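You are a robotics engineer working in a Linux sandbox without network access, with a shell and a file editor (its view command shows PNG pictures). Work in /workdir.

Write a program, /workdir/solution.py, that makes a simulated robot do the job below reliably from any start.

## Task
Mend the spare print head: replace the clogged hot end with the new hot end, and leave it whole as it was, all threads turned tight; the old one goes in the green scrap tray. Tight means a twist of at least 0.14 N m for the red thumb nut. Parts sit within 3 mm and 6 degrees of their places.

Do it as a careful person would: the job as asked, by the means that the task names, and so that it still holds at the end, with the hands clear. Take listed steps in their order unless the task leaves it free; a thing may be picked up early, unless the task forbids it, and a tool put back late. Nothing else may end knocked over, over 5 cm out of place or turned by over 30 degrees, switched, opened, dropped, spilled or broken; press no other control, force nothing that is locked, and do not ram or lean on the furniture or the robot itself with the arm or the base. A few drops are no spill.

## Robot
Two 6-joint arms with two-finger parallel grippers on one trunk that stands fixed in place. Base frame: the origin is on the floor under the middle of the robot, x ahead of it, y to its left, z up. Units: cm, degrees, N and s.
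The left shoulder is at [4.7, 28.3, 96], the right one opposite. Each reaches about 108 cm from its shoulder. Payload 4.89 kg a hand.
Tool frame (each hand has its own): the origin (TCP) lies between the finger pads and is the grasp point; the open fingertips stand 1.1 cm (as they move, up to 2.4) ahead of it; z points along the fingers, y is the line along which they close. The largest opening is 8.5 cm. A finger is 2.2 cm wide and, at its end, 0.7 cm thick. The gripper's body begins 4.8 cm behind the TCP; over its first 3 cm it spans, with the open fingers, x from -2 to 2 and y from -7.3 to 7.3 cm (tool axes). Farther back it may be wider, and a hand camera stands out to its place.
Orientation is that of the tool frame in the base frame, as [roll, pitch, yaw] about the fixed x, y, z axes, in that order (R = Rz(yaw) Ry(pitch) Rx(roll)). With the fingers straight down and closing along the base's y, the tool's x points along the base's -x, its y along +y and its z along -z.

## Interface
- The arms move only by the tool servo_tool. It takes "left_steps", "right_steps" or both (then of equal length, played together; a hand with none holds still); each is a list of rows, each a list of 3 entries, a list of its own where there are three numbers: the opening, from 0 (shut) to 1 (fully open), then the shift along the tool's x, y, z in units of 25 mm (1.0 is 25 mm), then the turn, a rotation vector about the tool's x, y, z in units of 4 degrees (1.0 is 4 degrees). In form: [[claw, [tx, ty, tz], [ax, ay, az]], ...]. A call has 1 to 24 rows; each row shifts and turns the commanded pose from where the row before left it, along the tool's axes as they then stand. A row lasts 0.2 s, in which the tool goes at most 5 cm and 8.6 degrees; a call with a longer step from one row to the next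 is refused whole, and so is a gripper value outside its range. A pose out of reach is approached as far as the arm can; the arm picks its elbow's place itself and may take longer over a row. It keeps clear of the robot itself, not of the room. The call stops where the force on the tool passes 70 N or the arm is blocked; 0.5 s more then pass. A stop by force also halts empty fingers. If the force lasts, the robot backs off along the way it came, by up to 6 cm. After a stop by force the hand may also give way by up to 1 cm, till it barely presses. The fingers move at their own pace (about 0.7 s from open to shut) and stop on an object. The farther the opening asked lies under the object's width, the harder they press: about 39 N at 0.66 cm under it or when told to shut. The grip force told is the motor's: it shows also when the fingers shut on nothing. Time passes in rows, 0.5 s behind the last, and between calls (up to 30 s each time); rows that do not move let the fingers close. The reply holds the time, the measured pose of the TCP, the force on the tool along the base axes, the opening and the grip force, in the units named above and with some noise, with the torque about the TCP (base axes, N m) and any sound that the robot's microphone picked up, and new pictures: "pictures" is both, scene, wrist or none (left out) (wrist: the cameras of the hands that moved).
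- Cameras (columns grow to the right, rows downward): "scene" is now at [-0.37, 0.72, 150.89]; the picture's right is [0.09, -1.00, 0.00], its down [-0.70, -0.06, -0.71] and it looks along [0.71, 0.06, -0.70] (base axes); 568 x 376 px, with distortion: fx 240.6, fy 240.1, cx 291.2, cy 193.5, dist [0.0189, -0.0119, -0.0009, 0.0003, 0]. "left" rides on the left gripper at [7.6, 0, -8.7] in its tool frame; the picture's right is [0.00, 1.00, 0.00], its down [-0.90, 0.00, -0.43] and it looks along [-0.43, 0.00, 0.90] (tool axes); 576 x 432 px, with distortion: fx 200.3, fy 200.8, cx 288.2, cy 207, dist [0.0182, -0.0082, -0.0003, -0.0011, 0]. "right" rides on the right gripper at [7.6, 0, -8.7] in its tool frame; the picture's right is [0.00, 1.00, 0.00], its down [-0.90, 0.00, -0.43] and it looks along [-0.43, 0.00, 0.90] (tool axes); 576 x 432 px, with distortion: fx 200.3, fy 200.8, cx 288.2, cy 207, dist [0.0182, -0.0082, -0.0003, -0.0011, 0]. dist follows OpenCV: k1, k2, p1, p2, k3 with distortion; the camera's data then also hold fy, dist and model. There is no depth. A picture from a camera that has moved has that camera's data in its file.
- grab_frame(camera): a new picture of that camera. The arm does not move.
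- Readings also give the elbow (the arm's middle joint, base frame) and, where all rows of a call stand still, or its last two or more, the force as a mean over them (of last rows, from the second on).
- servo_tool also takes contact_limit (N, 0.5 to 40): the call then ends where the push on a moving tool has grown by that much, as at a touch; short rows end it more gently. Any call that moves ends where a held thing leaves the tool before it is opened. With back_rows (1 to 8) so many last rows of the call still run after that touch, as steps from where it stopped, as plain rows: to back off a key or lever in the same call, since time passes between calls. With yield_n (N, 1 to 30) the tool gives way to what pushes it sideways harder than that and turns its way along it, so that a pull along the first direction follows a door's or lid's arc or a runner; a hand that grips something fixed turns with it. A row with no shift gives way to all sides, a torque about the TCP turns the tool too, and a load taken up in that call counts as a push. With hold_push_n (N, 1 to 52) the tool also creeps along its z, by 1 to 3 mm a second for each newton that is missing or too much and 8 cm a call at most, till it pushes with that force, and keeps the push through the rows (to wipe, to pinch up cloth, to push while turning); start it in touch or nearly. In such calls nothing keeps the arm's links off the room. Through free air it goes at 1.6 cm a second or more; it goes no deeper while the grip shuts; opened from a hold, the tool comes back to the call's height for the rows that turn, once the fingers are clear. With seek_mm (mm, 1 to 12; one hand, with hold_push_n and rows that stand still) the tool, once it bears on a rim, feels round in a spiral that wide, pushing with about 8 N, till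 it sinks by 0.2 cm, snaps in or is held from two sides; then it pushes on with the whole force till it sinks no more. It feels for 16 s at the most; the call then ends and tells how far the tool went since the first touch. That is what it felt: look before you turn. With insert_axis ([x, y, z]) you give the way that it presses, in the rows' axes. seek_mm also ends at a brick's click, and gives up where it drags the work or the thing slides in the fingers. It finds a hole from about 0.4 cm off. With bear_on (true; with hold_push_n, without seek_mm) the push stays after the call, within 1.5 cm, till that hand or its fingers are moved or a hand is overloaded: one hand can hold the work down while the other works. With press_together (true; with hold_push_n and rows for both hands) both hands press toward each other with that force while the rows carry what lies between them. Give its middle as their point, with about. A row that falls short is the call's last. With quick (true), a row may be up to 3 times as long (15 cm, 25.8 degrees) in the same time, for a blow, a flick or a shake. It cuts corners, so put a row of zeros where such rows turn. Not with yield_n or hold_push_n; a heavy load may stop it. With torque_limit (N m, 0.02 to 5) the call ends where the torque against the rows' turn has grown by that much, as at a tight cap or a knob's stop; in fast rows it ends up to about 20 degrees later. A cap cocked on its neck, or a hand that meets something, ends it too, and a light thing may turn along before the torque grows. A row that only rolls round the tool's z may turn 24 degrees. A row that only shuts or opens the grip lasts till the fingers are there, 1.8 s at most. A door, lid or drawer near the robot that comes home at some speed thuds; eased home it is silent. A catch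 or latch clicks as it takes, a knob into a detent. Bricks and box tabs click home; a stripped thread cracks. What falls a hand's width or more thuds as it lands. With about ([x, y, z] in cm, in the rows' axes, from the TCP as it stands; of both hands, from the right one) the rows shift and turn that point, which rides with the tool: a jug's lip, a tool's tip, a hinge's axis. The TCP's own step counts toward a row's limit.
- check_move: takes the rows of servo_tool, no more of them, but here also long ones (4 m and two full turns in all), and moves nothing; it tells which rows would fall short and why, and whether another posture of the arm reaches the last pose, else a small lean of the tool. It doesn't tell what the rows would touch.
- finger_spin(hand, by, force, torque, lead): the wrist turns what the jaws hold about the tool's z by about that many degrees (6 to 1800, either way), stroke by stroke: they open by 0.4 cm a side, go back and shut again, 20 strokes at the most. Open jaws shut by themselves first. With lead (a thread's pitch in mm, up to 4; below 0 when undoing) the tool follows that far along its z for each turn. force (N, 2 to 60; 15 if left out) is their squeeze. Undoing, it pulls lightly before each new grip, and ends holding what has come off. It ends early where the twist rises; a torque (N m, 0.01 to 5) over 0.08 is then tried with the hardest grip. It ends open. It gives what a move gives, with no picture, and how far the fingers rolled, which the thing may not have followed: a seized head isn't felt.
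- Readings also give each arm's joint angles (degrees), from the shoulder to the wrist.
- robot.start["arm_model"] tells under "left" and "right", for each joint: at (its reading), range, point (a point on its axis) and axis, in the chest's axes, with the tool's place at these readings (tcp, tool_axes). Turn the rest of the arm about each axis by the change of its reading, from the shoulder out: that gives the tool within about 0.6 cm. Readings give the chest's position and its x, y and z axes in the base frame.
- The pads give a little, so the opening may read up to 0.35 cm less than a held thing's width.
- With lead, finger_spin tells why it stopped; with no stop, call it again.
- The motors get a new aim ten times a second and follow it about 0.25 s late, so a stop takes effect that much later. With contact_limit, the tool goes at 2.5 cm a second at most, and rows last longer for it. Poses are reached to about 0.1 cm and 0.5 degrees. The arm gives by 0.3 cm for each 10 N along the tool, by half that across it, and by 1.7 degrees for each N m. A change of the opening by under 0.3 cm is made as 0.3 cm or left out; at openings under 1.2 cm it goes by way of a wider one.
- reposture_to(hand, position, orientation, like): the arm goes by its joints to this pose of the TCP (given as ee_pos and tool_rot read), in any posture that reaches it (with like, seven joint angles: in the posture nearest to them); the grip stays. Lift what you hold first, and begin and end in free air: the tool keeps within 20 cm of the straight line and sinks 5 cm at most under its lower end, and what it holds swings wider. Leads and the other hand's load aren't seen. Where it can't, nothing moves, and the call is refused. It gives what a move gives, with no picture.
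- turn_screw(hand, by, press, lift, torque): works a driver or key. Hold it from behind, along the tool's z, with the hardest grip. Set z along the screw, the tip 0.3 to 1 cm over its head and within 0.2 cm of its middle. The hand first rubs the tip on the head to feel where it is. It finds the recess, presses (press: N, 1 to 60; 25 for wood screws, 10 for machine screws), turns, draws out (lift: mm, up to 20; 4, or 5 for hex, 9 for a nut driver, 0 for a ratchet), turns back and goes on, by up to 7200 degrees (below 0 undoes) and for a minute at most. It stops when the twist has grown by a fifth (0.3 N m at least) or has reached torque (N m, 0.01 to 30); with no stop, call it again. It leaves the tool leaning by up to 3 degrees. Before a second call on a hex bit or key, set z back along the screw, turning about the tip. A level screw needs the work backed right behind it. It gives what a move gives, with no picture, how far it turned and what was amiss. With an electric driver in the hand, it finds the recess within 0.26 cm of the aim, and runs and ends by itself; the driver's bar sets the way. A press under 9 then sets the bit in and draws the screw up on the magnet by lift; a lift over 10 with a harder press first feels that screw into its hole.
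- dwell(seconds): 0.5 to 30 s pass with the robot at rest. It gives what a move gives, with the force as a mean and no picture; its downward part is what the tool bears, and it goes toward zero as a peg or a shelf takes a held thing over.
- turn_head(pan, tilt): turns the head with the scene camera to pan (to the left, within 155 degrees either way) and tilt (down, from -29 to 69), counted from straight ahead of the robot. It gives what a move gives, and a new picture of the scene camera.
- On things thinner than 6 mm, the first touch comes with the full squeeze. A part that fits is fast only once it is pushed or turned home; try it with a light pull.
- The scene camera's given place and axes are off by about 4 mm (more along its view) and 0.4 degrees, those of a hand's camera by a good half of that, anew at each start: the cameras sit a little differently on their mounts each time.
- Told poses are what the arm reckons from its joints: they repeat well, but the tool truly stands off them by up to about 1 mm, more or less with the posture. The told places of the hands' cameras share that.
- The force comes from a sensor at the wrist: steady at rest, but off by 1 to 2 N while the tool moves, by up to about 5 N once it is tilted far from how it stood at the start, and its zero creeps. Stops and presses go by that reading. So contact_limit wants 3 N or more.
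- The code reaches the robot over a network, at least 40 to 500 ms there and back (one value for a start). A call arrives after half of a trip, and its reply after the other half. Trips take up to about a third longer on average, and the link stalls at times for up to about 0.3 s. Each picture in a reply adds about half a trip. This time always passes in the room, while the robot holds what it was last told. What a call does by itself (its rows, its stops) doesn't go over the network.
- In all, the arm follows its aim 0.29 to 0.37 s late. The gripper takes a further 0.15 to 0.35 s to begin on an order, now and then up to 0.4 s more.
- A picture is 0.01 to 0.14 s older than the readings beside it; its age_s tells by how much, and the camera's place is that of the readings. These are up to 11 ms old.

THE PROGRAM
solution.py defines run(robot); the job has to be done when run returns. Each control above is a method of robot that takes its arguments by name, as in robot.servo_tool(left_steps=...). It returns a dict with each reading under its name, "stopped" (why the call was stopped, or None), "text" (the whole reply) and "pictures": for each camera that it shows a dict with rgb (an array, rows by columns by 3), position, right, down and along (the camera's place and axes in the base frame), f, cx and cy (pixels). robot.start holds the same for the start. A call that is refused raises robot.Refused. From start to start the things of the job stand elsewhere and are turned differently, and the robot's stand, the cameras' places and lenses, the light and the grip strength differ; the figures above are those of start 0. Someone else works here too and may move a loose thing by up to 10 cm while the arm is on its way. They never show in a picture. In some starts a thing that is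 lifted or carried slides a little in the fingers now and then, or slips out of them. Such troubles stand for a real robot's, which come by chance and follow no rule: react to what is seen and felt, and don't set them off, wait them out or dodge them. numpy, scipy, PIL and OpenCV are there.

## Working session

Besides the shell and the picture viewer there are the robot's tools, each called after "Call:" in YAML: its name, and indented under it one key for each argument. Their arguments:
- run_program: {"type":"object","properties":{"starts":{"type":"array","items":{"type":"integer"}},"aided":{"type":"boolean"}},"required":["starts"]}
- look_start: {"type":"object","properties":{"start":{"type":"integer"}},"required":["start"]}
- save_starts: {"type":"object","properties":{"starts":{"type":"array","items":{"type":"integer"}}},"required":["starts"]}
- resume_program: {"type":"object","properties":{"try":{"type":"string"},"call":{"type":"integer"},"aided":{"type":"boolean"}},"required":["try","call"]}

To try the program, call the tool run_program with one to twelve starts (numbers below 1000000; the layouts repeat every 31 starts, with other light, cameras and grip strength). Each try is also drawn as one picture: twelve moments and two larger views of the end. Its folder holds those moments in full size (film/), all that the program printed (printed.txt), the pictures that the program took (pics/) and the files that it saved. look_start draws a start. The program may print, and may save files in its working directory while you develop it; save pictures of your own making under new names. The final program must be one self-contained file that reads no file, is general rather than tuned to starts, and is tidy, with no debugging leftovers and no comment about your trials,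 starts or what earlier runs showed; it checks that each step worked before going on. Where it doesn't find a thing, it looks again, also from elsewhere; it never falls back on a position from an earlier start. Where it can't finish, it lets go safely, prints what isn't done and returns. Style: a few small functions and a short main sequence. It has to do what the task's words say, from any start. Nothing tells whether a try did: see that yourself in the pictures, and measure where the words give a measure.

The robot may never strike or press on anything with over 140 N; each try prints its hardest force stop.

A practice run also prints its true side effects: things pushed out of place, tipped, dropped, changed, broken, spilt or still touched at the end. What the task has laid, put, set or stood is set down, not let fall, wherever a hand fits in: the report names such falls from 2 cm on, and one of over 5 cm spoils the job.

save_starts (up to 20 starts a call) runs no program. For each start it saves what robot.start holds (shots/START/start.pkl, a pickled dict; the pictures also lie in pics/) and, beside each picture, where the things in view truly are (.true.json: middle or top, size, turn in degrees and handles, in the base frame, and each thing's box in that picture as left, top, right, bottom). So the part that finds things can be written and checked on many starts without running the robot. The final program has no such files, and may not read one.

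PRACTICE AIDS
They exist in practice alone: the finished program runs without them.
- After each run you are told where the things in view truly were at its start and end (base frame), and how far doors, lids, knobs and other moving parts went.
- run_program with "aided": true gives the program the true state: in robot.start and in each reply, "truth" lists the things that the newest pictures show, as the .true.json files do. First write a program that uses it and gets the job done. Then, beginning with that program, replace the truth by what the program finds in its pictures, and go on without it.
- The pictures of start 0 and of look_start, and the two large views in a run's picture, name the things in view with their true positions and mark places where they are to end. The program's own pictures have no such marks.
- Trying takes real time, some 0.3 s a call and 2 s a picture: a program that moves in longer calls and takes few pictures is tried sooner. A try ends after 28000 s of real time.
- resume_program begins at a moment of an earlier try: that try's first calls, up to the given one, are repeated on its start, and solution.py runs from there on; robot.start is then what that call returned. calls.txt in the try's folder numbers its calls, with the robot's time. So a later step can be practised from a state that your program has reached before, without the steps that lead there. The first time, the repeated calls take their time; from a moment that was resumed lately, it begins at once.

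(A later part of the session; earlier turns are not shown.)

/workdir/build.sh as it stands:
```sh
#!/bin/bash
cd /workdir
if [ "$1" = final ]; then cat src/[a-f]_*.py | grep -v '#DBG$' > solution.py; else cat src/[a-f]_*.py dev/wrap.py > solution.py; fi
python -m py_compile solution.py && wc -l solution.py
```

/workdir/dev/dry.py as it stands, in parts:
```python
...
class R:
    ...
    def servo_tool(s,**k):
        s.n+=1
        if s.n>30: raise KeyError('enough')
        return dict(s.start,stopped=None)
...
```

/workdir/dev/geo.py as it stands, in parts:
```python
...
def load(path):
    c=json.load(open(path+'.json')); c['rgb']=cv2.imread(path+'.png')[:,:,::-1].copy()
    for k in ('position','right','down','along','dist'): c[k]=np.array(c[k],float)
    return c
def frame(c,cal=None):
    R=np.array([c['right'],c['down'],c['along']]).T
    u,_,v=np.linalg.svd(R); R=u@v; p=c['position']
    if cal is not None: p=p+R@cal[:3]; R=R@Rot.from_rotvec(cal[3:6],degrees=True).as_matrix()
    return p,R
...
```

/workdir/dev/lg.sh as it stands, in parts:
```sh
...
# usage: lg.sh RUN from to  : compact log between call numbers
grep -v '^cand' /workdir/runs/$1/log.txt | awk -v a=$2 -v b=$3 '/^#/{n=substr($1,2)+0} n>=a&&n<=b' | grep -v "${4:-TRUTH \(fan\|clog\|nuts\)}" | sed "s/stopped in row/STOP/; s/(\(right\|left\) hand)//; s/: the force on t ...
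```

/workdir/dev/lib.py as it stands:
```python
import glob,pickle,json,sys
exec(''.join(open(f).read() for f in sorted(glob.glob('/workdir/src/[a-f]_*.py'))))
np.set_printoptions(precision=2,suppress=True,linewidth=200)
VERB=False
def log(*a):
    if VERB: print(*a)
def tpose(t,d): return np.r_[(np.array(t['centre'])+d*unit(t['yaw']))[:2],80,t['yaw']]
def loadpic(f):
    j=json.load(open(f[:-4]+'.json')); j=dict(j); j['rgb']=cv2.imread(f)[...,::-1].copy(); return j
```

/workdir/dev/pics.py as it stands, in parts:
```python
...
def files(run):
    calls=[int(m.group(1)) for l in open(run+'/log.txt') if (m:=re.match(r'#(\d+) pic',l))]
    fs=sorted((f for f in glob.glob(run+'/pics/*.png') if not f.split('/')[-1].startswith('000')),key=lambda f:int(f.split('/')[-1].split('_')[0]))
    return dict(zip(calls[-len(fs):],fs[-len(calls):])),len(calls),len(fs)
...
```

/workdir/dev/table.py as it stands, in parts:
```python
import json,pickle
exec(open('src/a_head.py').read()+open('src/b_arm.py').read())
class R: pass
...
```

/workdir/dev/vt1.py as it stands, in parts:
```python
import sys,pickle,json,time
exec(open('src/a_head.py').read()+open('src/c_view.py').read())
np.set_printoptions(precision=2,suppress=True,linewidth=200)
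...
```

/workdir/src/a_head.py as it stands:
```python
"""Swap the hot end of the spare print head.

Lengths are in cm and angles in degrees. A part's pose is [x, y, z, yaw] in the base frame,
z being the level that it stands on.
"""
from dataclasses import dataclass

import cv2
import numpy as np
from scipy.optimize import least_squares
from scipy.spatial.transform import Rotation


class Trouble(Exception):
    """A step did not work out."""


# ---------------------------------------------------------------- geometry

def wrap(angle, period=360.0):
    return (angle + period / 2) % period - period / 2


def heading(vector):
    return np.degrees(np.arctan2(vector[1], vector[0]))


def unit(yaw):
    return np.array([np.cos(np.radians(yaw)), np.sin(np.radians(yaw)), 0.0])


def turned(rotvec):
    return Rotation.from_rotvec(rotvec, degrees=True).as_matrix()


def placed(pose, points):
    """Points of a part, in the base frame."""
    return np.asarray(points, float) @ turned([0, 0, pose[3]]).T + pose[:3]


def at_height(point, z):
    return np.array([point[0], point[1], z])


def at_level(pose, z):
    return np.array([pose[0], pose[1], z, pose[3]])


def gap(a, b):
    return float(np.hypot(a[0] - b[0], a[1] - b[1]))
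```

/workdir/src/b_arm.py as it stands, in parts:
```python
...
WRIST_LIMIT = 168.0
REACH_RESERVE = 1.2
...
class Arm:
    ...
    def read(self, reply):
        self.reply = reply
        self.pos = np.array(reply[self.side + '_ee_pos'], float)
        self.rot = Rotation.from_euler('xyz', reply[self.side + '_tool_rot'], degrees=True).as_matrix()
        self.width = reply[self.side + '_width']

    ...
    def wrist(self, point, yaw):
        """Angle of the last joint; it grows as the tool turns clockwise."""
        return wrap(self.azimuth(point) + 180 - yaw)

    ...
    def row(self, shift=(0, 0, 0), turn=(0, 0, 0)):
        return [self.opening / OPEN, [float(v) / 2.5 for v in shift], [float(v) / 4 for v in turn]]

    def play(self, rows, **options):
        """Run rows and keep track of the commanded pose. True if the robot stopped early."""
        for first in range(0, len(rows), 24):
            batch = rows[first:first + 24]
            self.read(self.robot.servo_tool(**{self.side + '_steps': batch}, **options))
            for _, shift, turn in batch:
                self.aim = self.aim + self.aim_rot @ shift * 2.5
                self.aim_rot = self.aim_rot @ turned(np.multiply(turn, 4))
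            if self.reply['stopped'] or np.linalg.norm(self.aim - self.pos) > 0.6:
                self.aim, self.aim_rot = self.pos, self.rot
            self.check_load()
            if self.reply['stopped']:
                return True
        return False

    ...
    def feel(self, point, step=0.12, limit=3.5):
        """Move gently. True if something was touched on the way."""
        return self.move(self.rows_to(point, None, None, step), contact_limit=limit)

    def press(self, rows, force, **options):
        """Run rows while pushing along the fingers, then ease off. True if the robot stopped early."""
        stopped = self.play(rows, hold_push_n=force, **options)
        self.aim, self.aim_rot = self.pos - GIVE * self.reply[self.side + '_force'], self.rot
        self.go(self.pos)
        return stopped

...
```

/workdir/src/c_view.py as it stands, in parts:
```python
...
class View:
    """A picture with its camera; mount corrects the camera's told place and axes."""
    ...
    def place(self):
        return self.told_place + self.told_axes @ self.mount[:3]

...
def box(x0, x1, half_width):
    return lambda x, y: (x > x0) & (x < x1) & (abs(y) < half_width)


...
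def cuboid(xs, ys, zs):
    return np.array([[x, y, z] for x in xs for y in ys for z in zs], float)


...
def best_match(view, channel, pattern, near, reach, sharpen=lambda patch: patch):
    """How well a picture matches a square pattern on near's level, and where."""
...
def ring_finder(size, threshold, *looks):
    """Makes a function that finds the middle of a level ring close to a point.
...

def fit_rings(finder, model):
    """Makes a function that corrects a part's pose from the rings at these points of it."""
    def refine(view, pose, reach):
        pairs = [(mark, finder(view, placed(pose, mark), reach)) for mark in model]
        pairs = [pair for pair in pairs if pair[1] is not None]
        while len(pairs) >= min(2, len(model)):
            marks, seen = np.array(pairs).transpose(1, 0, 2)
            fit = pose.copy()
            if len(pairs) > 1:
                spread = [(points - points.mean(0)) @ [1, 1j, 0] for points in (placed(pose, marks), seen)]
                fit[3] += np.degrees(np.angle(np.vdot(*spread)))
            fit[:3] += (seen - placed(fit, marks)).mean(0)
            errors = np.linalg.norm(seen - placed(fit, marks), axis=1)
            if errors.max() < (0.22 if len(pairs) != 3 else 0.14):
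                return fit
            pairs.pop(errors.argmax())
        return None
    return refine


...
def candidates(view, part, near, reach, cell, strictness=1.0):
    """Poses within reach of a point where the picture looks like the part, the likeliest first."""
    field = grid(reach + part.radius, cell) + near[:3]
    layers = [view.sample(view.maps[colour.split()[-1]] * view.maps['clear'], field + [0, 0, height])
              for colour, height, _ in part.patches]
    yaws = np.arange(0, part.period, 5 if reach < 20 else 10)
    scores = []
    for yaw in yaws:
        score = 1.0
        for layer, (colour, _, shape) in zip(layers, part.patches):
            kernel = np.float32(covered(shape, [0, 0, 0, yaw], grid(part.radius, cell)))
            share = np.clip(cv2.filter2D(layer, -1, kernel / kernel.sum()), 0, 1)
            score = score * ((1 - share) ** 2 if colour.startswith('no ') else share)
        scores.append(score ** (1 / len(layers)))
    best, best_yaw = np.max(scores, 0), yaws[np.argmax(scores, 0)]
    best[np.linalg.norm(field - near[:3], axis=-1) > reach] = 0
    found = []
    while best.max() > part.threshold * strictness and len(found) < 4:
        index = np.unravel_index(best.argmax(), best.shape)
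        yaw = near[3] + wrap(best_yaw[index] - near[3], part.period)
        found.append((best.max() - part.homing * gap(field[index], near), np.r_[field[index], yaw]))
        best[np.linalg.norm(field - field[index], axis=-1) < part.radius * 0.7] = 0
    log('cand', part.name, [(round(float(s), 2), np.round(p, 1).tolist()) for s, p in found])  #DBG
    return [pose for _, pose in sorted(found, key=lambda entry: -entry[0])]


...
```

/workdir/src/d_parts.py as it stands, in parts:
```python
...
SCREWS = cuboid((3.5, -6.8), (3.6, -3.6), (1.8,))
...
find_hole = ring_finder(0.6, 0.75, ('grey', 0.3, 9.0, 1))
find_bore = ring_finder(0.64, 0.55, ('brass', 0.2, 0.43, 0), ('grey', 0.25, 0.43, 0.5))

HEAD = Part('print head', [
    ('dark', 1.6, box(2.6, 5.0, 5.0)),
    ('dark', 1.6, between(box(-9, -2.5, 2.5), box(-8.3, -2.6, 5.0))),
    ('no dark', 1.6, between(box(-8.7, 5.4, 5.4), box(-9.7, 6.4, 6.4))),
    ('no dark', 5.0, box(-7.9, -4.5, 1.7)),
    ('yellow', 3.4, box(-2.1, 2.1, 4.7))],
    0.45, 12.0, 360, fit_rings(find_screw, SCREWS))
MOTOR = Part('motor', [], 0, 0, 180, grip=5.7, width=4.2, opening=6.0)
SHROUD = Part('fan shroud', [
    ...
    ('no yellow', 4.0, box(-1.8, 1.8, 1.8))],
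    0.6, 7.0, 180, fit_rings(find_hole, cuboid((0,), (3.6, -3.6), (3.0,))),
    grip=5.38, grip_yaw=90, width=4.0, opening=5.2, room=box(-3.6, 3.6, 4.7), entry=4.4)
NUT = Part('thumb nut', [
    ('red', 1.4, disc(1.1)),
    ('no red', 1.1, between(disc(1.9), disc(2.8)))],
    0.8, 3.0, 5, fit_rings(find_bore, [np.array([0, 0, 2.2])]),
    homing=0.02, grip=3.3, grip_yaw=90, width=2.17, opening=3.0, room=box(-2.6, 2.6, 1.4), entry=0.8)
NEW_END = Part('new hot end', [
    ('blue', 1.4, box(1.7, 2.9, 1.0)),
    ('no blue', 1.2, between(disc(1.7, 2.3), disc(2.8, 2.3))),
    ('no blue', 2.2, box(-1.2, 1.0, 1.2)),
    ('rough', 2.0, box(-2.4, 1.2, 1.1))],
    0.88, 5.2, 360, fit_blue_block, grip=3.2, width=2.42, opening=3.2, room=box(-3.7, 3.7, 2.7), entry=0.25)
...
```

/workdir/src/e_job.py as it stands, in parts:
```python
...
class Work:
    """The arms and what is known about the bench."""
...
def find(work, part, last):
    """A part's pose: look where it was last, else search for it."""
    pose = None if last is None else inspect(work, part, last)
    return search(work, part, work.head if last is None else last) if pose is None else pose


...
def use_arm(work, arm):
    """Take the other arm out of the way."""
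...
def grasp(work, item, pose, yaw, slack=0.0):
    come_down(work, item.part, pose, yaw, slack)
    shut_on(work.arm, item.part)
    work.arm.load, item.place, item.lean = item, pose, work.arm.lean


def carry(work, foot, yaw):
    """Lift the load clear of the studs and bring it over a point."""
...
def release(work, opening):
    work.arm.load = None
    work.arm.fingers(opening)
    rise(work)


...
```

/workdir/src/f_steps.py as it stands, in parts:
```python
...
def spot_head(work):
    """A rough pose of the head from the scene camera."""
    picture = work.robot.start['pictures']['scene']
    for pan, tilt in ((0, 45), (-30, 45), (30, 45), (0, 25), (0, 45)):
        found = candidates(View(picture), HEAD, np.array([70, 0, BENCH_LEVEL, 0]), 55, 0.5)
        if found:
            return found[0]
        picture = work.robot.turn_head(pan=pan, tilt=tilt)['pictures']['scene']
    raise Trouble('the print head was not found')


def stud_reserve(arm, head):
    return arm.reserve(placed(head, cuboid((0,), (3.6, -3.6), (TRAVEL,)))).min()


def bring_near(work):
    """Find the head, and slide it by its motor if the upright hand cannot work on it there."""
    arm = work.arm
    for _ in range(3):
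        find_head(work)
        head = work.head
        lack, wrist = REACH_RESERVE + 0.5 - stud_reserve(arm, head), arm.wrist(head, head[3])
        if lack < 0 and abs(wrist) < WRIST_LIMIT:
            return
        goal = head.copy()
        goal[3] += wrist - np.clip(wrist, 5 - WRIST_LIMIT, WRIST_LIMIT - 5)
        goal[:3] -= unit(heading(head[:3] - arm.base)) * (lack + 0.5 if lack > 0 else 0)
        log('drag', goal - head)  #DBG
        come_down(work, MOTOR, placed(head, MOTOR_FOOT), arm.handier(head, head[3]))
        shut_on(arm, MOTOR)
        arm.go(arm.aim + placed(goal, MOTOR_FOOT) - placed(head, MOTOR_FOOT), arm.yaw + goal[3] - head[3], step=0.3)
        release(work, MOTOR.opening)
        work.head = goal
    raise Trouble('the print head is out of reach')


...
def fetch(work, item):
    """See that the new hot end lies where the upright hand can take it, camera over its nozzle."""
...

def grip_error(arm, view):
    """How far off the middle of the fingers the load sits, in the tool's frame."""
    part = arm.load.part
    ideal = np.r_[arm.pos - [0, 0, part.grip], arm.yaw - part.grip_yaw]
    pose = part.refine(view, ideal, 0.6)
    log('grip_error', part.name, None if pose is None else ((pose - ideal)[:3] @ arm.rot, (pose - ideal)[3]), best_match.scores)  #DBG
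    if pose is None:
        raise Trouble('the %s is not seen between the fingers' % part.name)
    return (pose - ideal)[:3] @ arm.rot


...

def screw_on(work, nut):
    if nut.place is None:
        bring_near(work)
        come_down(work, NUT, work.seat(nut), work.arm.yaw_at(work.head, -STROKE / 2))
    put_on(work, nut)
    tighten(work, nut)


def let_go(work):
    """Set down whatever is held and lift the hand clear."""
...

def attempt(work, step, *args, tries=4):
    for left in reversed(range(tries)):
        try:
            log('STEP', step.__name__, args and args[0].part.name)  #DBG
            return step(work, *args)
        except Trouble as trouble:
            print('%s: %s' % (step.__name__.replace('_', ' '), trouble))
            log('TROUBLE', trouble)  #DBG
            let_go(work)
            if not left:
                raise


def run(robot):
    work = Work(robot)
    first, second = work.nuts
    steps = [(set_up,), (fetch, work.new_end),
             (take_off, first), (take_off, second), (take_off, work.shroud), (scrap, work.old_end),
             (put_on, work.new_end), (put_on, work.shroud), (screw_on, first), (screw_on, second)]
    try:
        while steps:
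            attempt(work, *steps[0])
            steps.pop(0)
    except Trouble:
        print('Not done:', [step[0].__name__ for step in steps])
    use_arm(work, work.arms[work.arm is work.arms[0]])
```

View /tmp/m.png

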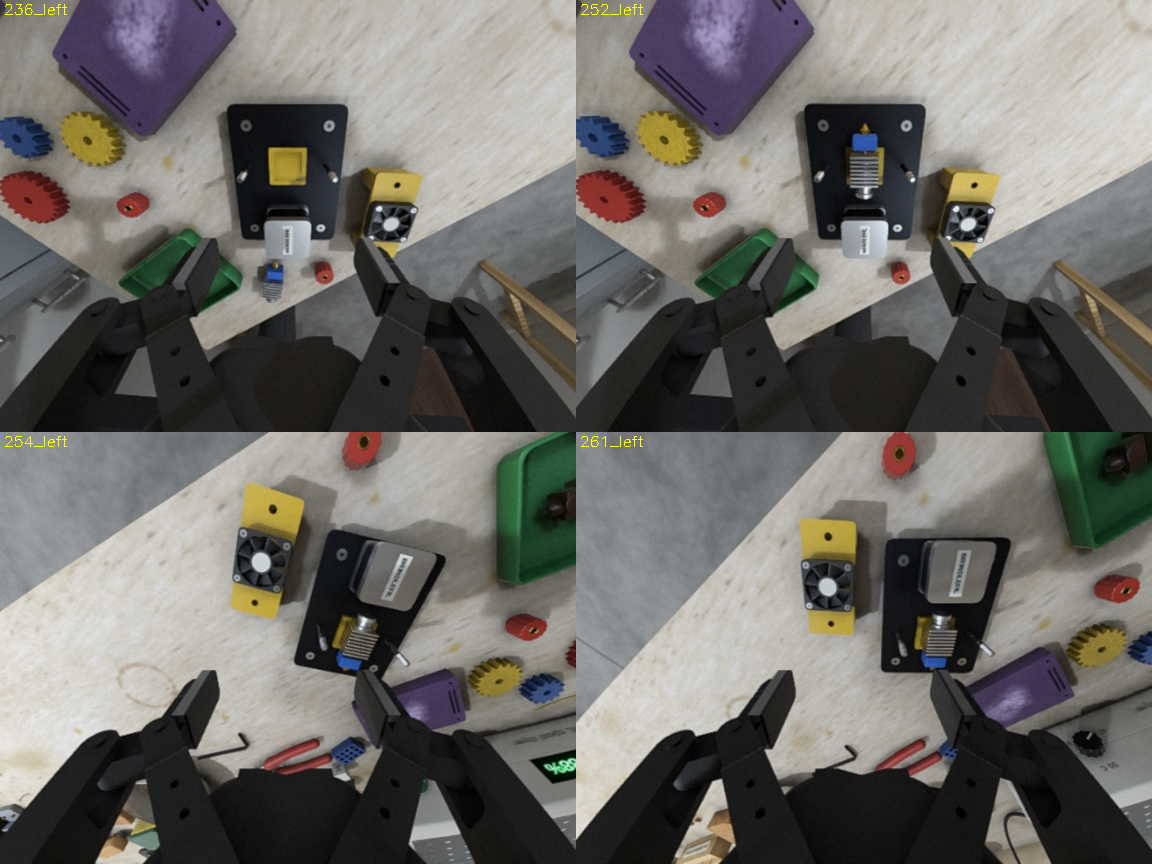

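```bash
cd /workdir && python - <<'E'
import pickle
s=pickle.load(open('shots/0/start.pkl','rb'))
for j in s['arm_model']['right']['joints'] if isinstance(s['arm_model']['right'],dict) and 'joints' in s['arm_model']['right'] else [s['arm_model']['right']]: print(j)
E
cat > dev/vt8.py <<'E'
"""head candidates in the close pictures of past runs, with and without the yellow patch"""
exec(open('/workdir/dev/lib.py').read())
import re,dataclasses
sys.path.insert(0,'dev'); import pics
BARE=dataclasses.replace(HEAD,patches=[p for p in HEAD.patches if p[0]!='yellow'])
for run in sys.argv[1:]:
    m,_,_=pics.files(run); L=open(run+'/log.txt').read().split('\n')
    for i,l in enumerate(L):
        if l.startswith('cand print head') and L[i-1].endswith(('pic left','pic right')):
            n=int(L[i-1].split()[0][1:]); v=View(loadpic(m[n]),finger_gap=8.5)
            near=np.array(eval(l[len('cand print head'):])[0][1])
            out=[]
            def log(*a): out.append(a[2])
            candidates(v,BARE,near,12,0.3)
            print(run[-7:],n,l[15:110],'|',out[0])
E
python dev/vt8.py runs/023_start23 runs/023_start9 runs/023_start0 | cut -c1-260
```

```text
{'at': [-4.38, 10.12, 0.0, 83.03, 93.18, 89.99, -4.4], 'range': [[-170.0, 170.0], [-95.0, 112.0], [0.0, 0.0], [2.0, 164.0], [-66.0, 273.0], [-170.0, 170.0], [-175.0, 175.0]], 'point': [[6.0, -42.0, 0.0], [7.05, -28.24, 0.0], [7.05, -28.24, 0.0], [13.5, -41.87, 41.84], [52.53, -44.86, 39.68], [53.5, -32.2, 39.68], [63.47, -32.96, 29.69]], 'axis': [[0.0, 0.0, 1.0], [0.0764, 0.9971, 0.0], [0.0, 0.0, 0.0], [0.0764, 0.9971, 0.0], [-0.0764, -0.9971, 0.0], [-0.9971, 0.0764, -0.0005], [0.0005, 0.0002, -1.0]], 'slides': [False, False, False, False, False, False, False], 'tcp': [63.48, -32.96, 15.48], 'tool_axes': [[-1.0, -0.0002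, -0.0005], [-0.0002, 1.0, 0.0002], [0.0005, 0.0002, -1.0]]}
start23 4  [(0.73, [85.5, 7.5, 80.0, -10.0])] | [(0.92, [85.2, 7.5, 80.0, -10.0]), (0.58, [76.8, 9.3, 80.0, -10.0]), (0.54, [84.6, 18.0, 80.0, 20.0]), (0.48, [91.5, 1.5, 80.0, 155.0])]
start23 6  [(0.75, [85.3, 7.5, 80.0, -10.0])] | [(0.93, [85.3, 7.5, 80.0, -10.0]), (0.6, [76.9, 9.0, 80.0, -10.0]), (0.55, [84.7, 18.0, 80.0, 20.0]), (0.48, [92.8, 12.3, 80.0, 85.0])]
start23 8  [(0.75, [85.3, 7.4, 80.0, -10.0])] | [(0.93, [85.3, 7.4, 80.0, -10.0]), (0.61, [76.9, 8.9, 80.0, -10.0]), (0.56, [84.7, 17.9, 80.0, 20.0]), (0.48, [93.1, 12.2, 80.0, 85.0])]
start23 16  [(0.75, [85.3, 7.7, 80.0, 5.0])] | [(0.93, [85.0, 7.7, 80.0, 5.0]), (0.58, [76.6, 9.5, 80.0, 5.0]), (0.52, [88.6, 18.2, 80.0, 125.0]), (0.51, [92.5, -0.4, 80.0, -95.0])]
start23 58  [(0.74, [85.3, 7.5, 80.0, 5.0])] | [(0.92, [85.0, 7.5, 80.0, 5.0]), (0.59, [76.3, 10.5, 80.0, 10.0]), (0.52, [88.6, 18.3, 80.0, 125.0])]
start23 66  [(0.75, [85.3, 7.5, 80.0, 5.0])] | [(0.92, [85.0, 7.8, 80.0, 5.0]), (0.59, [76.3, 9.0, 80.0, 0.0]), (0.52, [88.6, 18.3, 80.0, 125.0]), (0.45, [85.0, -0.6, 80.0, 0.0])]
start23 108  [(0.79, [85.3, 7.5, 80.0, 5.0])] | [(0.92, [85.3, 7.5, 80.0, 5.0]), (0.58, [76.3, 10.5, 80.0, 10.0]), (0.52, [88.6, 18.3, 80.0, 125.0])]
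start23 116  [(0.79, [85.4, 7.6, 80.0, 5.0])] | [(0.92, [85.1, 7.6, 80.0, 5.0]), (0.57, [76.4, 10.3, 80.0, 10.0]), (0.53, [88.4, 18.1, 80.0, 125.0])]
start23 158  [(0.81, [85.2, 7.6, 80.0, 10.0])] | [(0.92, [84.9, 7.6, 80.0, 10.0]), (0.57, [76.2, 9.7, 80.0, 5.0]), (0.52, [88.5, 18.1, 80.0, 120.0])]
start23 166  [(0.81, [85.2, 7.5, 80.0, 10.0])] | [(0.92, [84.9, 7.5, 80.0, 10.0]), (0.57, [76.5, 6.3, 80.0, 100.0]), (0.53, [88.2, 18.0, 80.0, 125.0])]
start23 181  [(0.59, [85.2, 7.5, 80.0, 10.0]), (0.51, [84.6, -0.9, 80.0, -155.0])] | [(0.92, [84.9, 7.5, 80.0, 10.0]), (0.6, [76.5, 5.7, 80.0, 105.0]), (0.6, [84.6, -0.9, 80.0, -155.0]), (0.51, [84.6, 15.9, 80.0, -90.0])]
start23 198  [(0.74, [85.2, 7.5, 80.0, 10.0]), (0.53, [84.3, -0.9, 80.0, -160.0])] | [(0.92, [84.9, 7.5, 80.0, 10.0]), (0.61, [84.6, -0.9, 80.0, -155.0]), (0.59, [76.5, 6.0, 80.0, 105.0]), (0.52, [85.8, 16.8, 80.0, 35.0])]
start23 213  [(0.55, [84.3, -0.3, 80.0, -160.0]), (0.46, [85.2, 8.1, 80.0, 15.0])] | [(0.91, [85.2, 7.8, 80.0, 10.0]), (0.63, [84.6, -0.6, 80.0, -155.0]), (0.59, [76.8, 6.0, 80.0, -260.0])]
start23 215  [(0.53, [83.7, -0.6, 80.0, -165.0]), (0.47, [84.9, 7.8, 80.0, 10.0])] | [(0.78, [83.1, 3.3, 80.0, -130.0]), (0.53, [87.9, 10.2, 80.0, -220.0]), (0.47, [78.3, -3.6, 80.0, -55.0]), (0.46, [76.8, 9.0, 80.0, -290.0])]
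start23 221  [(0.52, [83.8, -0.0, 80.0, -165.0])] | [(0.77, [82.6, 3.9, 80.0, -140.0]), (0.53, [88.3, 10.2, 80.0, -220.0]), (0.48, [77.8, -3.0, 80.0, -60.0]), (0.48, [86.5, -3.6, 80.0, -140.0])]
start23 223  [(0.52, [83.8, -0.0, 80.0, -165.0])] | [(0.77, [83.2, 3.6, 80.0, -130.0]), (0.53, [88.0, 10.5, 80.0, -220.0]), (0.49, [78.4, -3.3, 80.0, -60.0]), (0.46, [75.4, 6.9, 80.0, -270.0])]
start23 225  [(0.52, [83.8, -0.0, 80.0, -165.0])] | [(0.77, [83.2, 3.6, 80.0, -130.0]), (0.53, [88.0, 10.5, 80.0, -220.0]), (0.49, [78.4, -3.3, 80.0, -60.0]), (0.46, [75.4, 6.9, 80.0, -270.0])]
start23 227  [(0.56, [84.9, 7.7, 80.0, -350.0]), (0.52, [84.2, -1.0, 80.0, -160.0]), (0.46, [84.9, 24.3, 80 | [(0.88, [85.2, 7.1, 80.0, -355.0]), (0.63, [84.3, -1.3, 80.0, -520.0]), (0.59, [74.7, 14.0, 80.0, -175.0]), (0.58, [85.8, 16.1, 80.0, -325.0])]
start23 229  [(0.55, [84.3, -0.1, 80.0, -520.0])] | [(0.91, [85.2, 7.7, 80.0, -350.0]), (0.63, [84.6, -0.7, 80.0, -515.0]), (0.59, [76.8, 6.2, 80.0, -620.0])]
start23 231  [(0.52, [83.7, -0.4, 80.0, -525.0]), (0.45, [84.9, 8.0, 80.0, -350.0])] | [(0.77, [83.1, 3.5, 80.0, -490.0]), (0.53, [87.9, 10.4, 80.0, -580.0]), (0.49, [78.3, -3.4, 80.0, -420.0]), (0.45, [75.6, 7.4, 80.0, -630.0])]
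start23 237  [(0.52, [83.8, -0.0, 80.0, -525.0])] | [(0.77, [82.6, 3.9, 80.0, -500.0]), (0.53, [88.3, 10.2, 80.0, -580.0]), (0.48, [77.8, -3.0, 80.0, -420.0]), (0.48, [86.5, -3.6, 80.0, -500.0])]
start23 239  [(0.52, [83.8, -0.0, 80.0, -525.0])] | [(0.77, [83.2, 3.6, 80.0, -490.0]), (0.53, [88.0, 10.5, 80.0, -580.0]), (0.49, [78.4, -3.3, 80.0, -415.0]), (0.46, [75.4, 6.9, 80.0, -630.0])]
start23 241  [(0.52, [83.8, -0.0, 80.0, -525.0])] | [(0.77, [83.2, 3.6, 80.0, -490.0]), (0.53, [88.0, 10.5, 80.0, -580.0]), (0.49, [78.4, -3.3, 80.0, -415.0]), (0.46, [75.4, 6.9, 80.0, -630.0])]
start23 243  [(0.57, [84.9, 7.7, 80.0, -710.0]), (0.52, [84.2, -1.0, 80.0, -520.0]), (0.47, [84.9, 24.3, 80 | [(0.88, [85.2, 7.1, 80.0, -715.0]), (0.63, [84.3, -1.3, 80.0, -880.0]), (0.59, [74.7, 14.0, 80.0, -535.0]), (0.58, [85.8, 16.1, 80.0, -685.0])]
start23 245  [(0.55, [84.3, -0.1, 80.0, -880.0])] | [(0.91, [85.2, 7.7, 80.0, -710.0]), (0.63, [84.6, -0.7, 80.0, -875.0]), (0.6, [76.8, 6.2, 80.0, -980.0])]
start23 247  [(0.52, [83.7, -0.4, 80.0, -885.0]), (0.46, [84.9, 8.0, 80.0, -710.0])] | [(0.78, [83.1, 3.5, 80.0, -850.0]), (0.53, [87.9, 10.4, 80.0, -940.0]), (0.49, [78.3, -3.4, 80.0, -780.0]), (0.45, [75.6, 7.4, 80.0, -990.0])]
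start23 253  [(0.52, [83.8, -0.0, 80.0, -885.0])] | [(0.77, [82.6, 3.9, 80.0, -860.0]), (0.52, [88.3, 10.2, 80.0, -940.0]), (0.48, [77.8, -3.0, 80.0, -780.0]), (0.48, [86.5, -3.6, 80.0, -860.0])]
start23 255  [(0.52, [83.8, -0.0, 80.0, -885.0])] | [(0.77, [83.2, 3.6, 80.0, -850.0]), (0.53, [88.0, 10.5, 80.0, -940.0]), (0.49, [78.4, -3.3, 80.0, -775.0]), (0.46, [75.4, 6.9, 80.0, -990.0])]
start23 257  [(0.52, [83.8, -0.0, 80.0, -885.0])] | [(0.77, [83.2, 3.6, 80.0, -850.0]), (0.53, [88.0, 10.5, 80.0, -940.0]), (0.49, [78.4, -3.3, 80.0, -775.0]), (0.46, [75.4, 6.9, 80.0, -985.0])]
start23 259  [(0.56, [84.9, 7.7, 80.0, -1070.0]), (0.52, [84.3, -1.0, 80.0, -880.0]), (0.46, [84.9, 24.4, 8 | [(0.88, [85.2, 7.1, 80.0, -1075.0]), (0.62, [84.3, -1.3, 80.0, -1240.0]), (0.58, [74.7, 13.7, 80.0, -895.0]), (0.58, [85.8, 16.1, 80.0, -1045.0])]
start23 261  [(0.55, [84.3, -0.1, 80.0, -1240.0])] | [(0.91, [85.2, 7.7, 80.0, -1070.0]), (0.62, [84.6, -0.7, 80.0, -1235.0]), (0.59, [76.8, 6.2, 80.0, -1340.0])]
start23 263  [(0.52, [84.0, -0.4, 80.0, -1240.0]), (0.45, [84.9, 8.0, 80.0, -1070.0])] | [(0.78, [83.1, 3.5, 80.0, -1210.0]), (0.53, [87.9, 10.4, 80.0, -1300.0]), (0.49, [78.3, -3.4, 80.0, -1140.0])]
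start23 265  [(0.52, [84.0, -0.4, 80.0, -1240.0]), (0.45, [84.9, 8.0, 80.0, -1070.0])] | [(0.78, [83.1, 3.5, 80.0, -1210.0]), (0.53, [87.9, 10.4, 80.0, -1300.0]), (0.49, [78.3, -3.4, 80.0, -1135.0])]
start23 267  [(0.52, [84.0, -0.4, 80.0, -880.0])] | [(0.79, [83.1, 3.5, 80.0, -850.0]), (0.52, [87.9, 10.4, 80.0, -940.0]), (0.49, [78.3, -3.4, 80.0, -775.0]), (0.45, [76.5, 8.9, 80.0, -1010.0])]
start23 269  [(0.52, [84.0, -0.4, 80.0, -880.0])] | [(0.77, [83.1, 3.5, 80.0, -850.0]), (0.53, [87.9, 10.4, 80.0, -940.0]), (0.49, [78.3, -3.4, 80.0, -775.0])]
start23 271  [(0.52, [83.7, -0.4, 80.0, -885.0])] | [(0.78, [83.1, 3.5, 80.0, -850.0]), (0.53, [87.9, 10.4, 80.0, -940.0]), (0.49, [78.3, -3.4, 80.0, -775.0]), (0.45, [76.8, 9.2, 80.0, -1010.0])]
_start9 4  [(0.68, [84.0, 2.6, 80.0, 310.0])] | [(0.82, [84.0, 2.3, 80.0, 310.0]), (0.56, [83.7, 11.3, 80.0, 410.0]), (0.52, [91.5, -1.6, 80.0, 145.0]), (0.49, [91.5, 7.7, 80.0, 450.0])]
_start9 6  [(0.77, [83.7, 2.3, 80.0, 310.0])] | [(0.93, [83.7, 2.6, 80.0, 310.0]), (0.56, [75.9, 11.3, 80.0, 135.0]), (0.52, [84.9, 11.0, 80.0, 385.0]), (0.47, [93.0, 8.6, 80.0, 450.0])]
_start9 8  [(0.77, [83.8, 2.5, 80.0, 310.0])] | [(0.93, [83.8, 2.5, 80.0, 310.0]), (0.57, [75.7, 11.2, 80.0, 135.0]), (0.52, [85.0, 10.9, 80.0, 385.0]), (0.47, [93.1, 8.5, 80.0, 450.0])]
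_start9 10  [(0.77, [83.8, 2.5, 80.0, 310.0])] | [(0.93, [83.8, 2.5, 80.0, 310.0]), (0.57, [75.7, 11.2, 80.0, 135.0]), (0.52, [85.0, 10.9, 80.0, 385.0]), (0.46, [93.1, 8.5, 80.0, 450.0])]
_start9 51  [(0.78, [83.8, 2.4, 80.0, 310.0])] | [(0.93, [83.8, 2.7, 80.0, 310.0]), (0.56, [75.7, 11.1, 80.0, 135.0]), (0.56, [76.3, -2.1, 80.0, 300.0]), (0.51, [85.0, 11.1, 80.0, 385.0])]
_start9 59  [(0.78, [83.8, 2.4, 80.0, 310.0])] | [(0.93, [83.8, 2.7, 80.0, 310.0]), (0.56, [75.7, 11.1, 80.0, 135.0]), (0.55, [76.6, -1.8, 80.0, 300.0]), (0.52, [85.0, 11.1, 80.0, 385.0])]
_start9 101  [(0.81, [84.0, 2.5, 80.0, 310.0])] | [(0.93, [84.0, 2.5, 80.0, 310.0]), (0.56, [75.9, 11.2, 80.0, 135.0]), (0.55, [76.5, -2.0, 80.0, 300.0]), (0.52, [84.9, 11.2, 80.0, 385.0])]
_start9 109  [(0.81, [84.0, 2.4, 80.0, 310.0])] | [(0.93, [83.7, 2.4, 80.0, 310.0]), (0.57, [75.9, 11.1, 80.0, 135.0]), (0.54, [76.5, -2.1, 80.0, 300.0]), (0.53, [84.9, 11.1, 80.0, 385.0])]
_start9 117  [(0.81, [83.5, 2.7, 80.0, 310.0])] | [(0.93, [83.5, 2.7, 80.0, 310.0]), (0.57, [75.1, 11.1, 80.0, 140.0]), (0.56, [76.6, -2.1, 80.0, 305.0]), (0.53, [84.7, 11.1, 80.0, 385.0])]
_start9 159  [(0.84, [83.5, 3.0, 80.0, 315.0])] | [(0.93, [83.5, 3.0, 80.0, 315.0]), (0.58, [75.1, 11.1, 80.0, 140.0]), (0.55, [76.6, -2.1, 80.0, 305.0]), (0.53, [84.7, 11.4, 80.0, 385.0])]
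_start9 167  [(0.84, [83.6, 2.8, 80.0, 315.0])] | [(0.93, [83.6, 2.8, 80.0, 315.0]), (0.59, [74.9, 10.9, 80.0, 140.0]), (0.55, [76.7, -2.0, 80.0, 305.0]), (0.54, [84.8, 11.2, 80.0, 385.0])]
_start9 185  [(0.66, [83.9, 2.8, 80.0, 315.0]), (0.51, [76.1, -0.5, 80.0, 140.0])] | [(0.93, [83.9, 2.8, 80.0, 315.0]), (0.57, [76.4, 6.7, 80.0, 235.0]), (0.56, [77.0, -2.0, 80.0, 310.0]), (0.51, [90.8, 8.8, 80.0, 455.0])]
_start9 202  [(0.75, [83.9, 2.8, 80.0, 315.0]), (0.5, [76.4, -1.1, 80.0, 310.0])] | [(0.93, [83.9, 2.8, 80.0, 315.0]), (0.57, [76.7, 7.3, 80.0, 230.0]), (0.56, [77.0, -2.0, 80.0, 305.0]), (0.52, [90.8, 8.8, 80.0, 455.0])]
_start9 212  [(0.74, [83.9, 2.8, 80.0, 315.0]), (0.5, [76.1, -0.5, 80.0, 140.0])] | [(0.93, [83.9, 2.8, 80.0, 315.0]), (0.56, [76.7, 7.3, 80.0, 230.0]), (0.52, [77.6, -2.9, 80.0, 310.0]), (0.52, [90.8, 8.8, 80.0, 455.0])]
_start9 224  [(0.74, [83.6, 2.8, 80.0, 315.0]), (0.48, [75.5, 0.4, 80.0, 490.0])] | [(0.93, [83.9, 2.8, 80.0, 315.0]), (0.56, [76.7, 7.3, 80.0, 230.0]), (0.52, [77.6, -2.9, 80.0, 310.0]), (0.52, [90.8, 8.8, 80.0, 455.0])]
_start9 244  [(0.75, [83.9, 2.8, 80.0, 315.0]), (0.49, [76.1, -0.5, 80.0, 140.0])] | [(0.94, [83.9, 2.8, 80.0, 315.0]), (0.56, [76.7, 7.3, 80.0, 230.0]), (0.52, [90.8, 8.8, 80.0, 455.0]), (0.52, [77.0, -2.0, 80.0, 310.0])]
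_start9 261  [(0.6, [83.9, 2.8, 80.0, 315.0]), (0.53, [76.1, -0.5, 80.0, 140.0])] | [(0.93, [83.9, 2.8, 80.0, 315.0]), (0.57, [76.1, -0.5, 80.0, 140.0]), (0.57, [78.2, 9.1, 80.0, 400.0]), (0.53, [90.8, 8.8, 80.0, 455.0])]
_start9 277  [(0.83, [83.6, 2.8, 80.0, 315.0])] | [(0.92, [83.6, 2.8, 80.0, 315.0]), (0.57, [74.9, 10.9, 80.0, 140.0]), (0.54, [84.8, 11.2, 80.0, 385.0]), (0.48, [92.9, 8.8, 80.0, 450.0])]
_start9 335  [(0.8, [83.6, 2.8, 80.0, 315.0])] | [(0.92, [83.6, 2.8, 80.0, 315.0]), (0.57, [74.6, 10.6, 80.0, 145.0]), (0.54, [84.8, 11.2, 80.0, 385.0]), (0.48, [92.9, 8.8, 80.0, 450.0])]
_start0 4  [(0.59, [75.0, -5.0, 80.0, 295.0])] | [(0.71, [75.0, -5.0, 80.0, 295.0]), (0.52, [83.4, -4.7, 80.0, 310.0]), (0.51, [72.6, 3.1, 80.0, 370.0]), (0.5, [82.8, 4.0, 80.0, 425.0])]
_start0 6  [(0.78, [75.9, -5.6, 80.0, 300.0])] | [(0.95, [75.9, -5.6, 80.0, 300.0]), (0.6, [69.0, 4.0, 80.0, 130.0]), (0.6, [65.7, -4.1, 80.0, 360.0]), (0.49, [83.7, -9.8, 80.0, 390.0])]
_start0 8  [(0.79, [76.2, -5.7, 80.0, 300.0])] | [(0.95, [75.9, -5.4, 80.0, 300.0]), (0.63, [69.3, 3.9, 80.0, 130.0]), (0.59, [66.0, -4.2, 80.0, 370.0]), (0.5, [83.7, -9.6, 80.0, 390.0])]
_start0 10  [(0.78, [75.9, -5.7, 80.0, 300.0])] | [(0.95, [75.9, -5.4, 80.0, 300.0]), (0.65, [69.0, 3.9, 80.0, 135.0]), (0.58, [66.0, -4.2, 80.0, 370.0]), (0.5, [83.7, -9.6, 80.0, 390.0])]
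_start0 28  [(0.78, [75.6, -5.4, 80.0, 300.0])] | [(0.95, [75.9, -5.4, 80.0, 300.0]), (0.64, [69.0, 4.2, 80.0, 135.0]), (0.58, [66.0, -4.8, 80.0, 360.0]), (0.49, [83.7, -9.6, 80.0, 390.0])]
_start0 36  [(0.78, [75.6, -5.4, 80.0, 300.0])] | [(0.95, [75.9, -5.4, 80.0, 300.0]), (0.63, [69.0, 4.2, 80.0, 135.0]), (0.59, [66.0, -4.5, 80.0, 360.0]), (0.5, [83.7, -9.6, 80.0, 390.0])]
_start0 78  [(0.81, [75.6, -5.4, 80.0, 300.0])] | [(0.95, [75.9, -5.4, 80.0, 300.0]), (0.64, [69.0, 3.9, 80.0, 130.0]), (0.59, [66.0, -4.5, 80.0, 360.0]), (0.5, [83.7, -9.6, 80.0, 390.0])]
_start0 86  [(0.81, [75.6, -5.4, 80.0, 300.0])] | [(0.95, [75.9, -5.7, 80.0, 300.0]), (0.63, [69.0, 3.9, 80.0, 130.0]), (0.59, [66.0, -4.5, 80.0, 370.0]), (0.49, [83.7, -9.6, 80.0, 390.0])]
_start0 128  [(0.84, [75.6, -5.4, 80.0, 300.0])] | [(0.94, [75.9, -5.7, 80.0, 300.0]), (0.64, [69.0, 3.9, 80.0, 130.0]), (0.58, [66.0, -4.5, 80.0, 370.0]), (0.5, [83.7, -9.6, 80.0, 390.0])]
_start0 136  [(0.84, [75.6, -5.4, 80.0, 300.0])] | [(0.94, [75.9, -5.7, 80.0, 300.0]), (0.64, [69.0, 3.9, 80.0, 130.0]), (0.57, [66.0, -4.5, 80.0, 370.0]), (0.48, [83.7, -9.6, 80.0, 390.0])]
_start0 153  [(0.66, [75.6, -5.4, 80.0, 300.0])] | [(0.98, [75.9, -5.7, 80.0, 300.0]), (0.61, [68.7, 3.9, 80.0, 135.0]), (0.58, [66.3, -4.5, 80.0, 370.0]), (0.51, [80.7, 1.2, 80.0, 120.0])]
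_start0 170  [(0.78, [75.6, -5.4, 80.0, 300.0])] | [(0.98, [75.9, -5.7, 80.0, 300.0]), (0.59, [68.7, 3.9, 80.0, 135.0]), (0.58, [66.3, -4.8, 80.0, 370.0]), (0.51, [80.7, 1.2, 80.0, 120.0])]
_start0 185  [(0.6, [75.6, -5.5, 80.0, 300.0])] | [(0.97, [75.9, -5.8, 80.0, 300.0]), (0.61, [69.0, 4.1, 80.0, 130.0]), (0.58, [66.3, -4.6, 80.0, 370.0]), (0.52, [80.7, 1.1, 80.0, 120.0])]
_start0 201  [(0.83, [75.6, -5.5, 80.0, 300.0])] | [(0.94, [75.9, -5.5, 80.0, 300.0]), (0.63, [69.0, 4.1, 80.0, 130.0]), (0.58, [66.0, -4.6, 80.0, 370.0]), (0.47, [79.8, 2.0, 80.0, 180.0])]
_start0 228  [(0.84, [76.2, -5.1, 80.0, 300.0])] | [(0.94, [76.5, -5.4, 80.0, 300.0]), (0.63, [69.0, 4.2, 80.0, 135.0]), (0.58, [66.6, -5.1, 80.0, 365.0]), (0.47, [81.0, 1.8, 80.0, 180.0])]
_start0 255  [(0.83, [76.2, -5.0, 80.0, 295.0])] | [(0.94, [76.5, -5.0, 80.0, 295.0]), (0.61, [69.6, 4.6, 80.0, 135.0]), (0.55, [66.9, -4.4, 80.0, 370.0]), (0.48, [81.3, 1.9, 80.0, 180.0])]
_start0 313  [(0.8, [76.3, -5.0, 80.0, 295.0])] | [(0.94, [76.6, -5.3, 80.0, 295.0]), (0.61, [69.7, 4.9, 80.0, 135.0]), (0.57, [66.4, -4.1, 80.0, 360.0]), (0.47, [81.4, 1.6, 80.0, 180.0])]
```

```bash
cd /workdir && python - <<'E'
import re
def sub(f,a,b,n=1):
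    s=open(f).read(); assert s.count(a)>=1,(f,a); open(f,'w').write(s.replace(a,b,n))
sub('src/a_head.py','from dataclasses import dataclass','from dataclasses import dataclass, replace')
sub('src/c_view.py','def fit_rings(finder, model):','def fit_rings(finder, model, least):')
sub('src/c_view.py','while len(pairs) >= min(2, len(model)):','while len(pairs) >= least:')
sub('src/c_view.py',"""[(round(float(s), 2), np.round(p, 1).tolist()) for s, p in found])""","""[(round(float(s), 2), np.round(p, 1).tolist()) for s, p in found[:3]])""")
sub('src/d_parts.py',"""    ('no dark', 5.0, box(-7.9, -4.5, 1.7)),
    ('yellow', 3.4, box(-2.1, 2.1, 4.7))],
    0.45, 12.0, 360, fit_rings(find_screw, SCREWS))
""","""    ('no dark', 5.0, box(-7.9, -4.5, 1.7))],
    0.65, 12.0, 360, fit_rings(find_screw, SCREWS, 3))
WHOLE_HEAD = replace(HEAD, patches=HEAD.patches + [('yellow', 3.4, box(-2.1, 2.1, 4.7))], threshold=0.45)
""")
sub('src/d_parts.py',"cuboid((0,), (3.6, -3.6), (3.0,))),","cuboid((0,), (3.6, -3.6), (3.0,)), 2),")
sub('src/d_parts.py',"[np.array([0, 0, 2.2])]),","[np.array([0, 0, 2.2])], 1),")
sub('src/d_parts.py',"""find_bore = ring_finder(0.64, 0.55, ('brass', 0.2, 0.43, 0), ('grey', 0.25, 0.43, 0.5))
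""","""find_bore = ring_finder(0.64, 0.55, ('brass', 0.2, 0.43, 0), ('grey', 0.25, 0.43, 0.5))
follow_head = fit_rings(find_screw, SCREWS, 2)
""")
sub('src/b_arm.py',"""            self.read(self.robot.servo_tool(**{self.side + '_steps': batch}, **options))
""","""            try:
                self.read(self.robot.servo_tool(**{self.side + '_steps': batch}, **options))
            except self.robot.Refused as refusal:
                raise Trouble('a move was refused: %s' % refusal)
""")
f='src/f_steps.py'
sub(f,"candidates(View(picture), HEAD,","candidates(View(picture), WHOLE_HEAD,")
sub(f,'''def bring_near(work):
    """Find the head, and slide it by its motor if the upright hand cannot work on it there."""''','''def bring_near(work, spare=0.0):
    """Find the head, and slide it by its motor if the upright hand cannot work on it there."""''')
sub(f,"""        lack, wrist = REACH_RESERVE + 0.5 - stud_reserve(arm, head), arm.wrist(head, head[3])
        if lack < 0 and abs(wrist) < WRIST_LIMIT:
            return
        goal = head.copy()
        goal[3] += wrist - np.clip(wrist, 5 - WRIST_LIMIT, WRIST_LIMIT - 5)
        goal[:3] -= unit(heading(head[:3] - arm.base)) * (lack + 0.5 if lack > 0 else 0)
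""","""        lack, wrist = REACH_RESERVE - stud_reserve(arm, head), arm.wrist(head, head[3])
        if lack < -spare and 10 * spare - WRIST_LIMIT < wrist < WRIST_LIMIT:
            return
        goal = head.copy()
        goal[3] += wrist - np.clip(wrist, 10 - WRIST_LIMIT, WRIST_LIMIT - 3)
        goal[:3] -= unit(heading(head[:3] - arm.base)) * max(lack + 1.0, 0)
""")
sub(f,"""    bring_near(work)
    work.head[2] +=""","""    bring_near(work, spare=0.5)
    work.head[2] +=""")
s=open(f).read()
a=s.index('def grip_error'); b=s.index('def screw_on')
s=s[:a]+'''def grip_error(arm, view, height):
    """How far off the middle of the fingers the load sits, in the tool's frame."""
    part = arm.load.part
    ideal = np.r_[arm.pos - [0, 0, height], arm.yaw - part.grip_yaw]
    pose = part.refine(view, ideal, 0.6)
    log('grip_error', part.name, None if pose is None else ((pose - ideal)[:3] @ arm.rot, (pose - ideal)[3]), best_match.scores)  #DBG
    if pose is None:
        raise Trouble('the %s is not seen between the fingers' % part.name)
    return (pose - ideal)[:3] @ arm.rot


def seat_load(work, home):
    """Lower the hand to where its load is seated, feeling round for the way in if it lands on a rim."""
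    arm, item = work.arm, work.arm.load
    entry = item.part.entry
    if not arm.feel(home + [0, 0, entry + 0.35], step=0.3):
        log('settled', arm.pos - home)  #DBG
        arm.feel(home - [0, 0, 0.5], step=0.1 if entry < 1 else 0.2, limit=4.0)
    log('seat', item.part.name, arm.pos - home)  #DBG
    if arm.pos[2] > home[2] + entry / 2:
        arm.press([arm.row()] * 24, 8, seek_mm=3)
        log('seek', item.part.name, arm.pos - home)  #DBG
    elif arm.pos[2] > home[2] + 0.12:
        arm.press([arm.row()] * 10, 8)
        log('push', item.part.name, arm.pos - home)  #DBG
    if not -0.45 < arm.pos[2] - home[2] < min(0.6 * entry, 0.25):
        raise Trouble('the %s does not go into its seat' % item.part.name)
    arm.load = item.place = None


def put_on(work, item):
    """Take a part from the bench and seat it on the head."""
    arm, part = work.arm, item.part
    if item.place is None:
        return
    bring_near(work)
    fetch(work, item) if part is NEW_END else None
    pose = item.place if part is NEW_END else find(work, part, item.place)
    seat = work.seat(item)
    if part is NUT:
        pose[3] = seat[3] + wrap(pose[3] - seat[3], 180)
    turn = min((0,) if part is NEW_END else (90, -90), key=lambda angle: max(
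        abs(arm.wrist(place, place[3] + angle)) for place in (pose, seat)))
    grasp(work, item, pose, pose[3] + turn, slack=0.6)
    height = arm.pos[2] - pose[2]
    first = grip_error(arm, arm.view(), height)
    carry(work, seat, seat[3] + turn)
    view = arm.view()
    head = follow_head(view, work.head, 0.9)
    log('follow', None if head is None else head - work.head)  #DBG
    if head is None:
        raise Trouble('the print head is not where it was')
    work.head = head
    error = grip_error(arm, view, height)
    log('slide', part.name, error - first)  #DBG
    seat_load(work, work.seat(item)[:3] + [0, 0, height] - arm.rot @ error)
    if part is not NUT:
        release(work, part.opening)


'''+s[b:]
a=s.index('def attempt'); b=s.index('def run')
s=s[:a]+'''def attempt(work, step, *args, tries=5):
    """Do a step, beginning anew with empty hands when something goes wrong."""
    for _ in range(tries):
        try:
            log('STEP', step.__name__, args and args[0].part.name)  #DBG
            let_go(work)
            step(work, *args)
            return True
        except Trouble as trouble:
            print('%s: %s' % (step.__name__.replace('_', ' '), trouble))
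            log('TROUBLE', trouble)  #DBG
    return False


def withdraw(work):
    for arm in work.arms:
        use_arm(work, arm)


'''+'''def run(robot):
    work = Work(robot)
    first, second = work.nuts
    steps = [(set_up,), (fetch, work.new_end),
             (take_off, first), (take_off, second), (take_off, work.shroud), (scrap, work.old_end),
             (put_on, work.new_end), (put_on, work.shroud), (screw_on, first), (screw_on, second)]
    while steps and attempt(work, *steps[0]):
        steps.pop(0)
    attempt(work, withdraw)
    if steps:
        print('Not done:', [step[0].__name__ for step in steps])
'''
open(f,'w').write(s)
E
grep -n "def let_go" -A12 src/f_steps.py; ./build.sh
```

```text
255:def let_go(work):
256-    """Set down whatever is held and lift the hand clear."""
257-    arm = work.arm
258-    if arm.load:
259-        rise(work, CARRY + arm.load.part.grip)
260-        set_down(work, free_place(work, arm.load.part))
261-    elif arm.opening == 0 and arm.width > 0.5:
262-        arm.fingers(arm.width + 0.8)
263-    rise(work)
264-
265-
266-def attempt(work, step, *args, tries=5):
267-    """Do a step, beginning anew with empty hands when something goes wrong."""
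1041 solution.py
```

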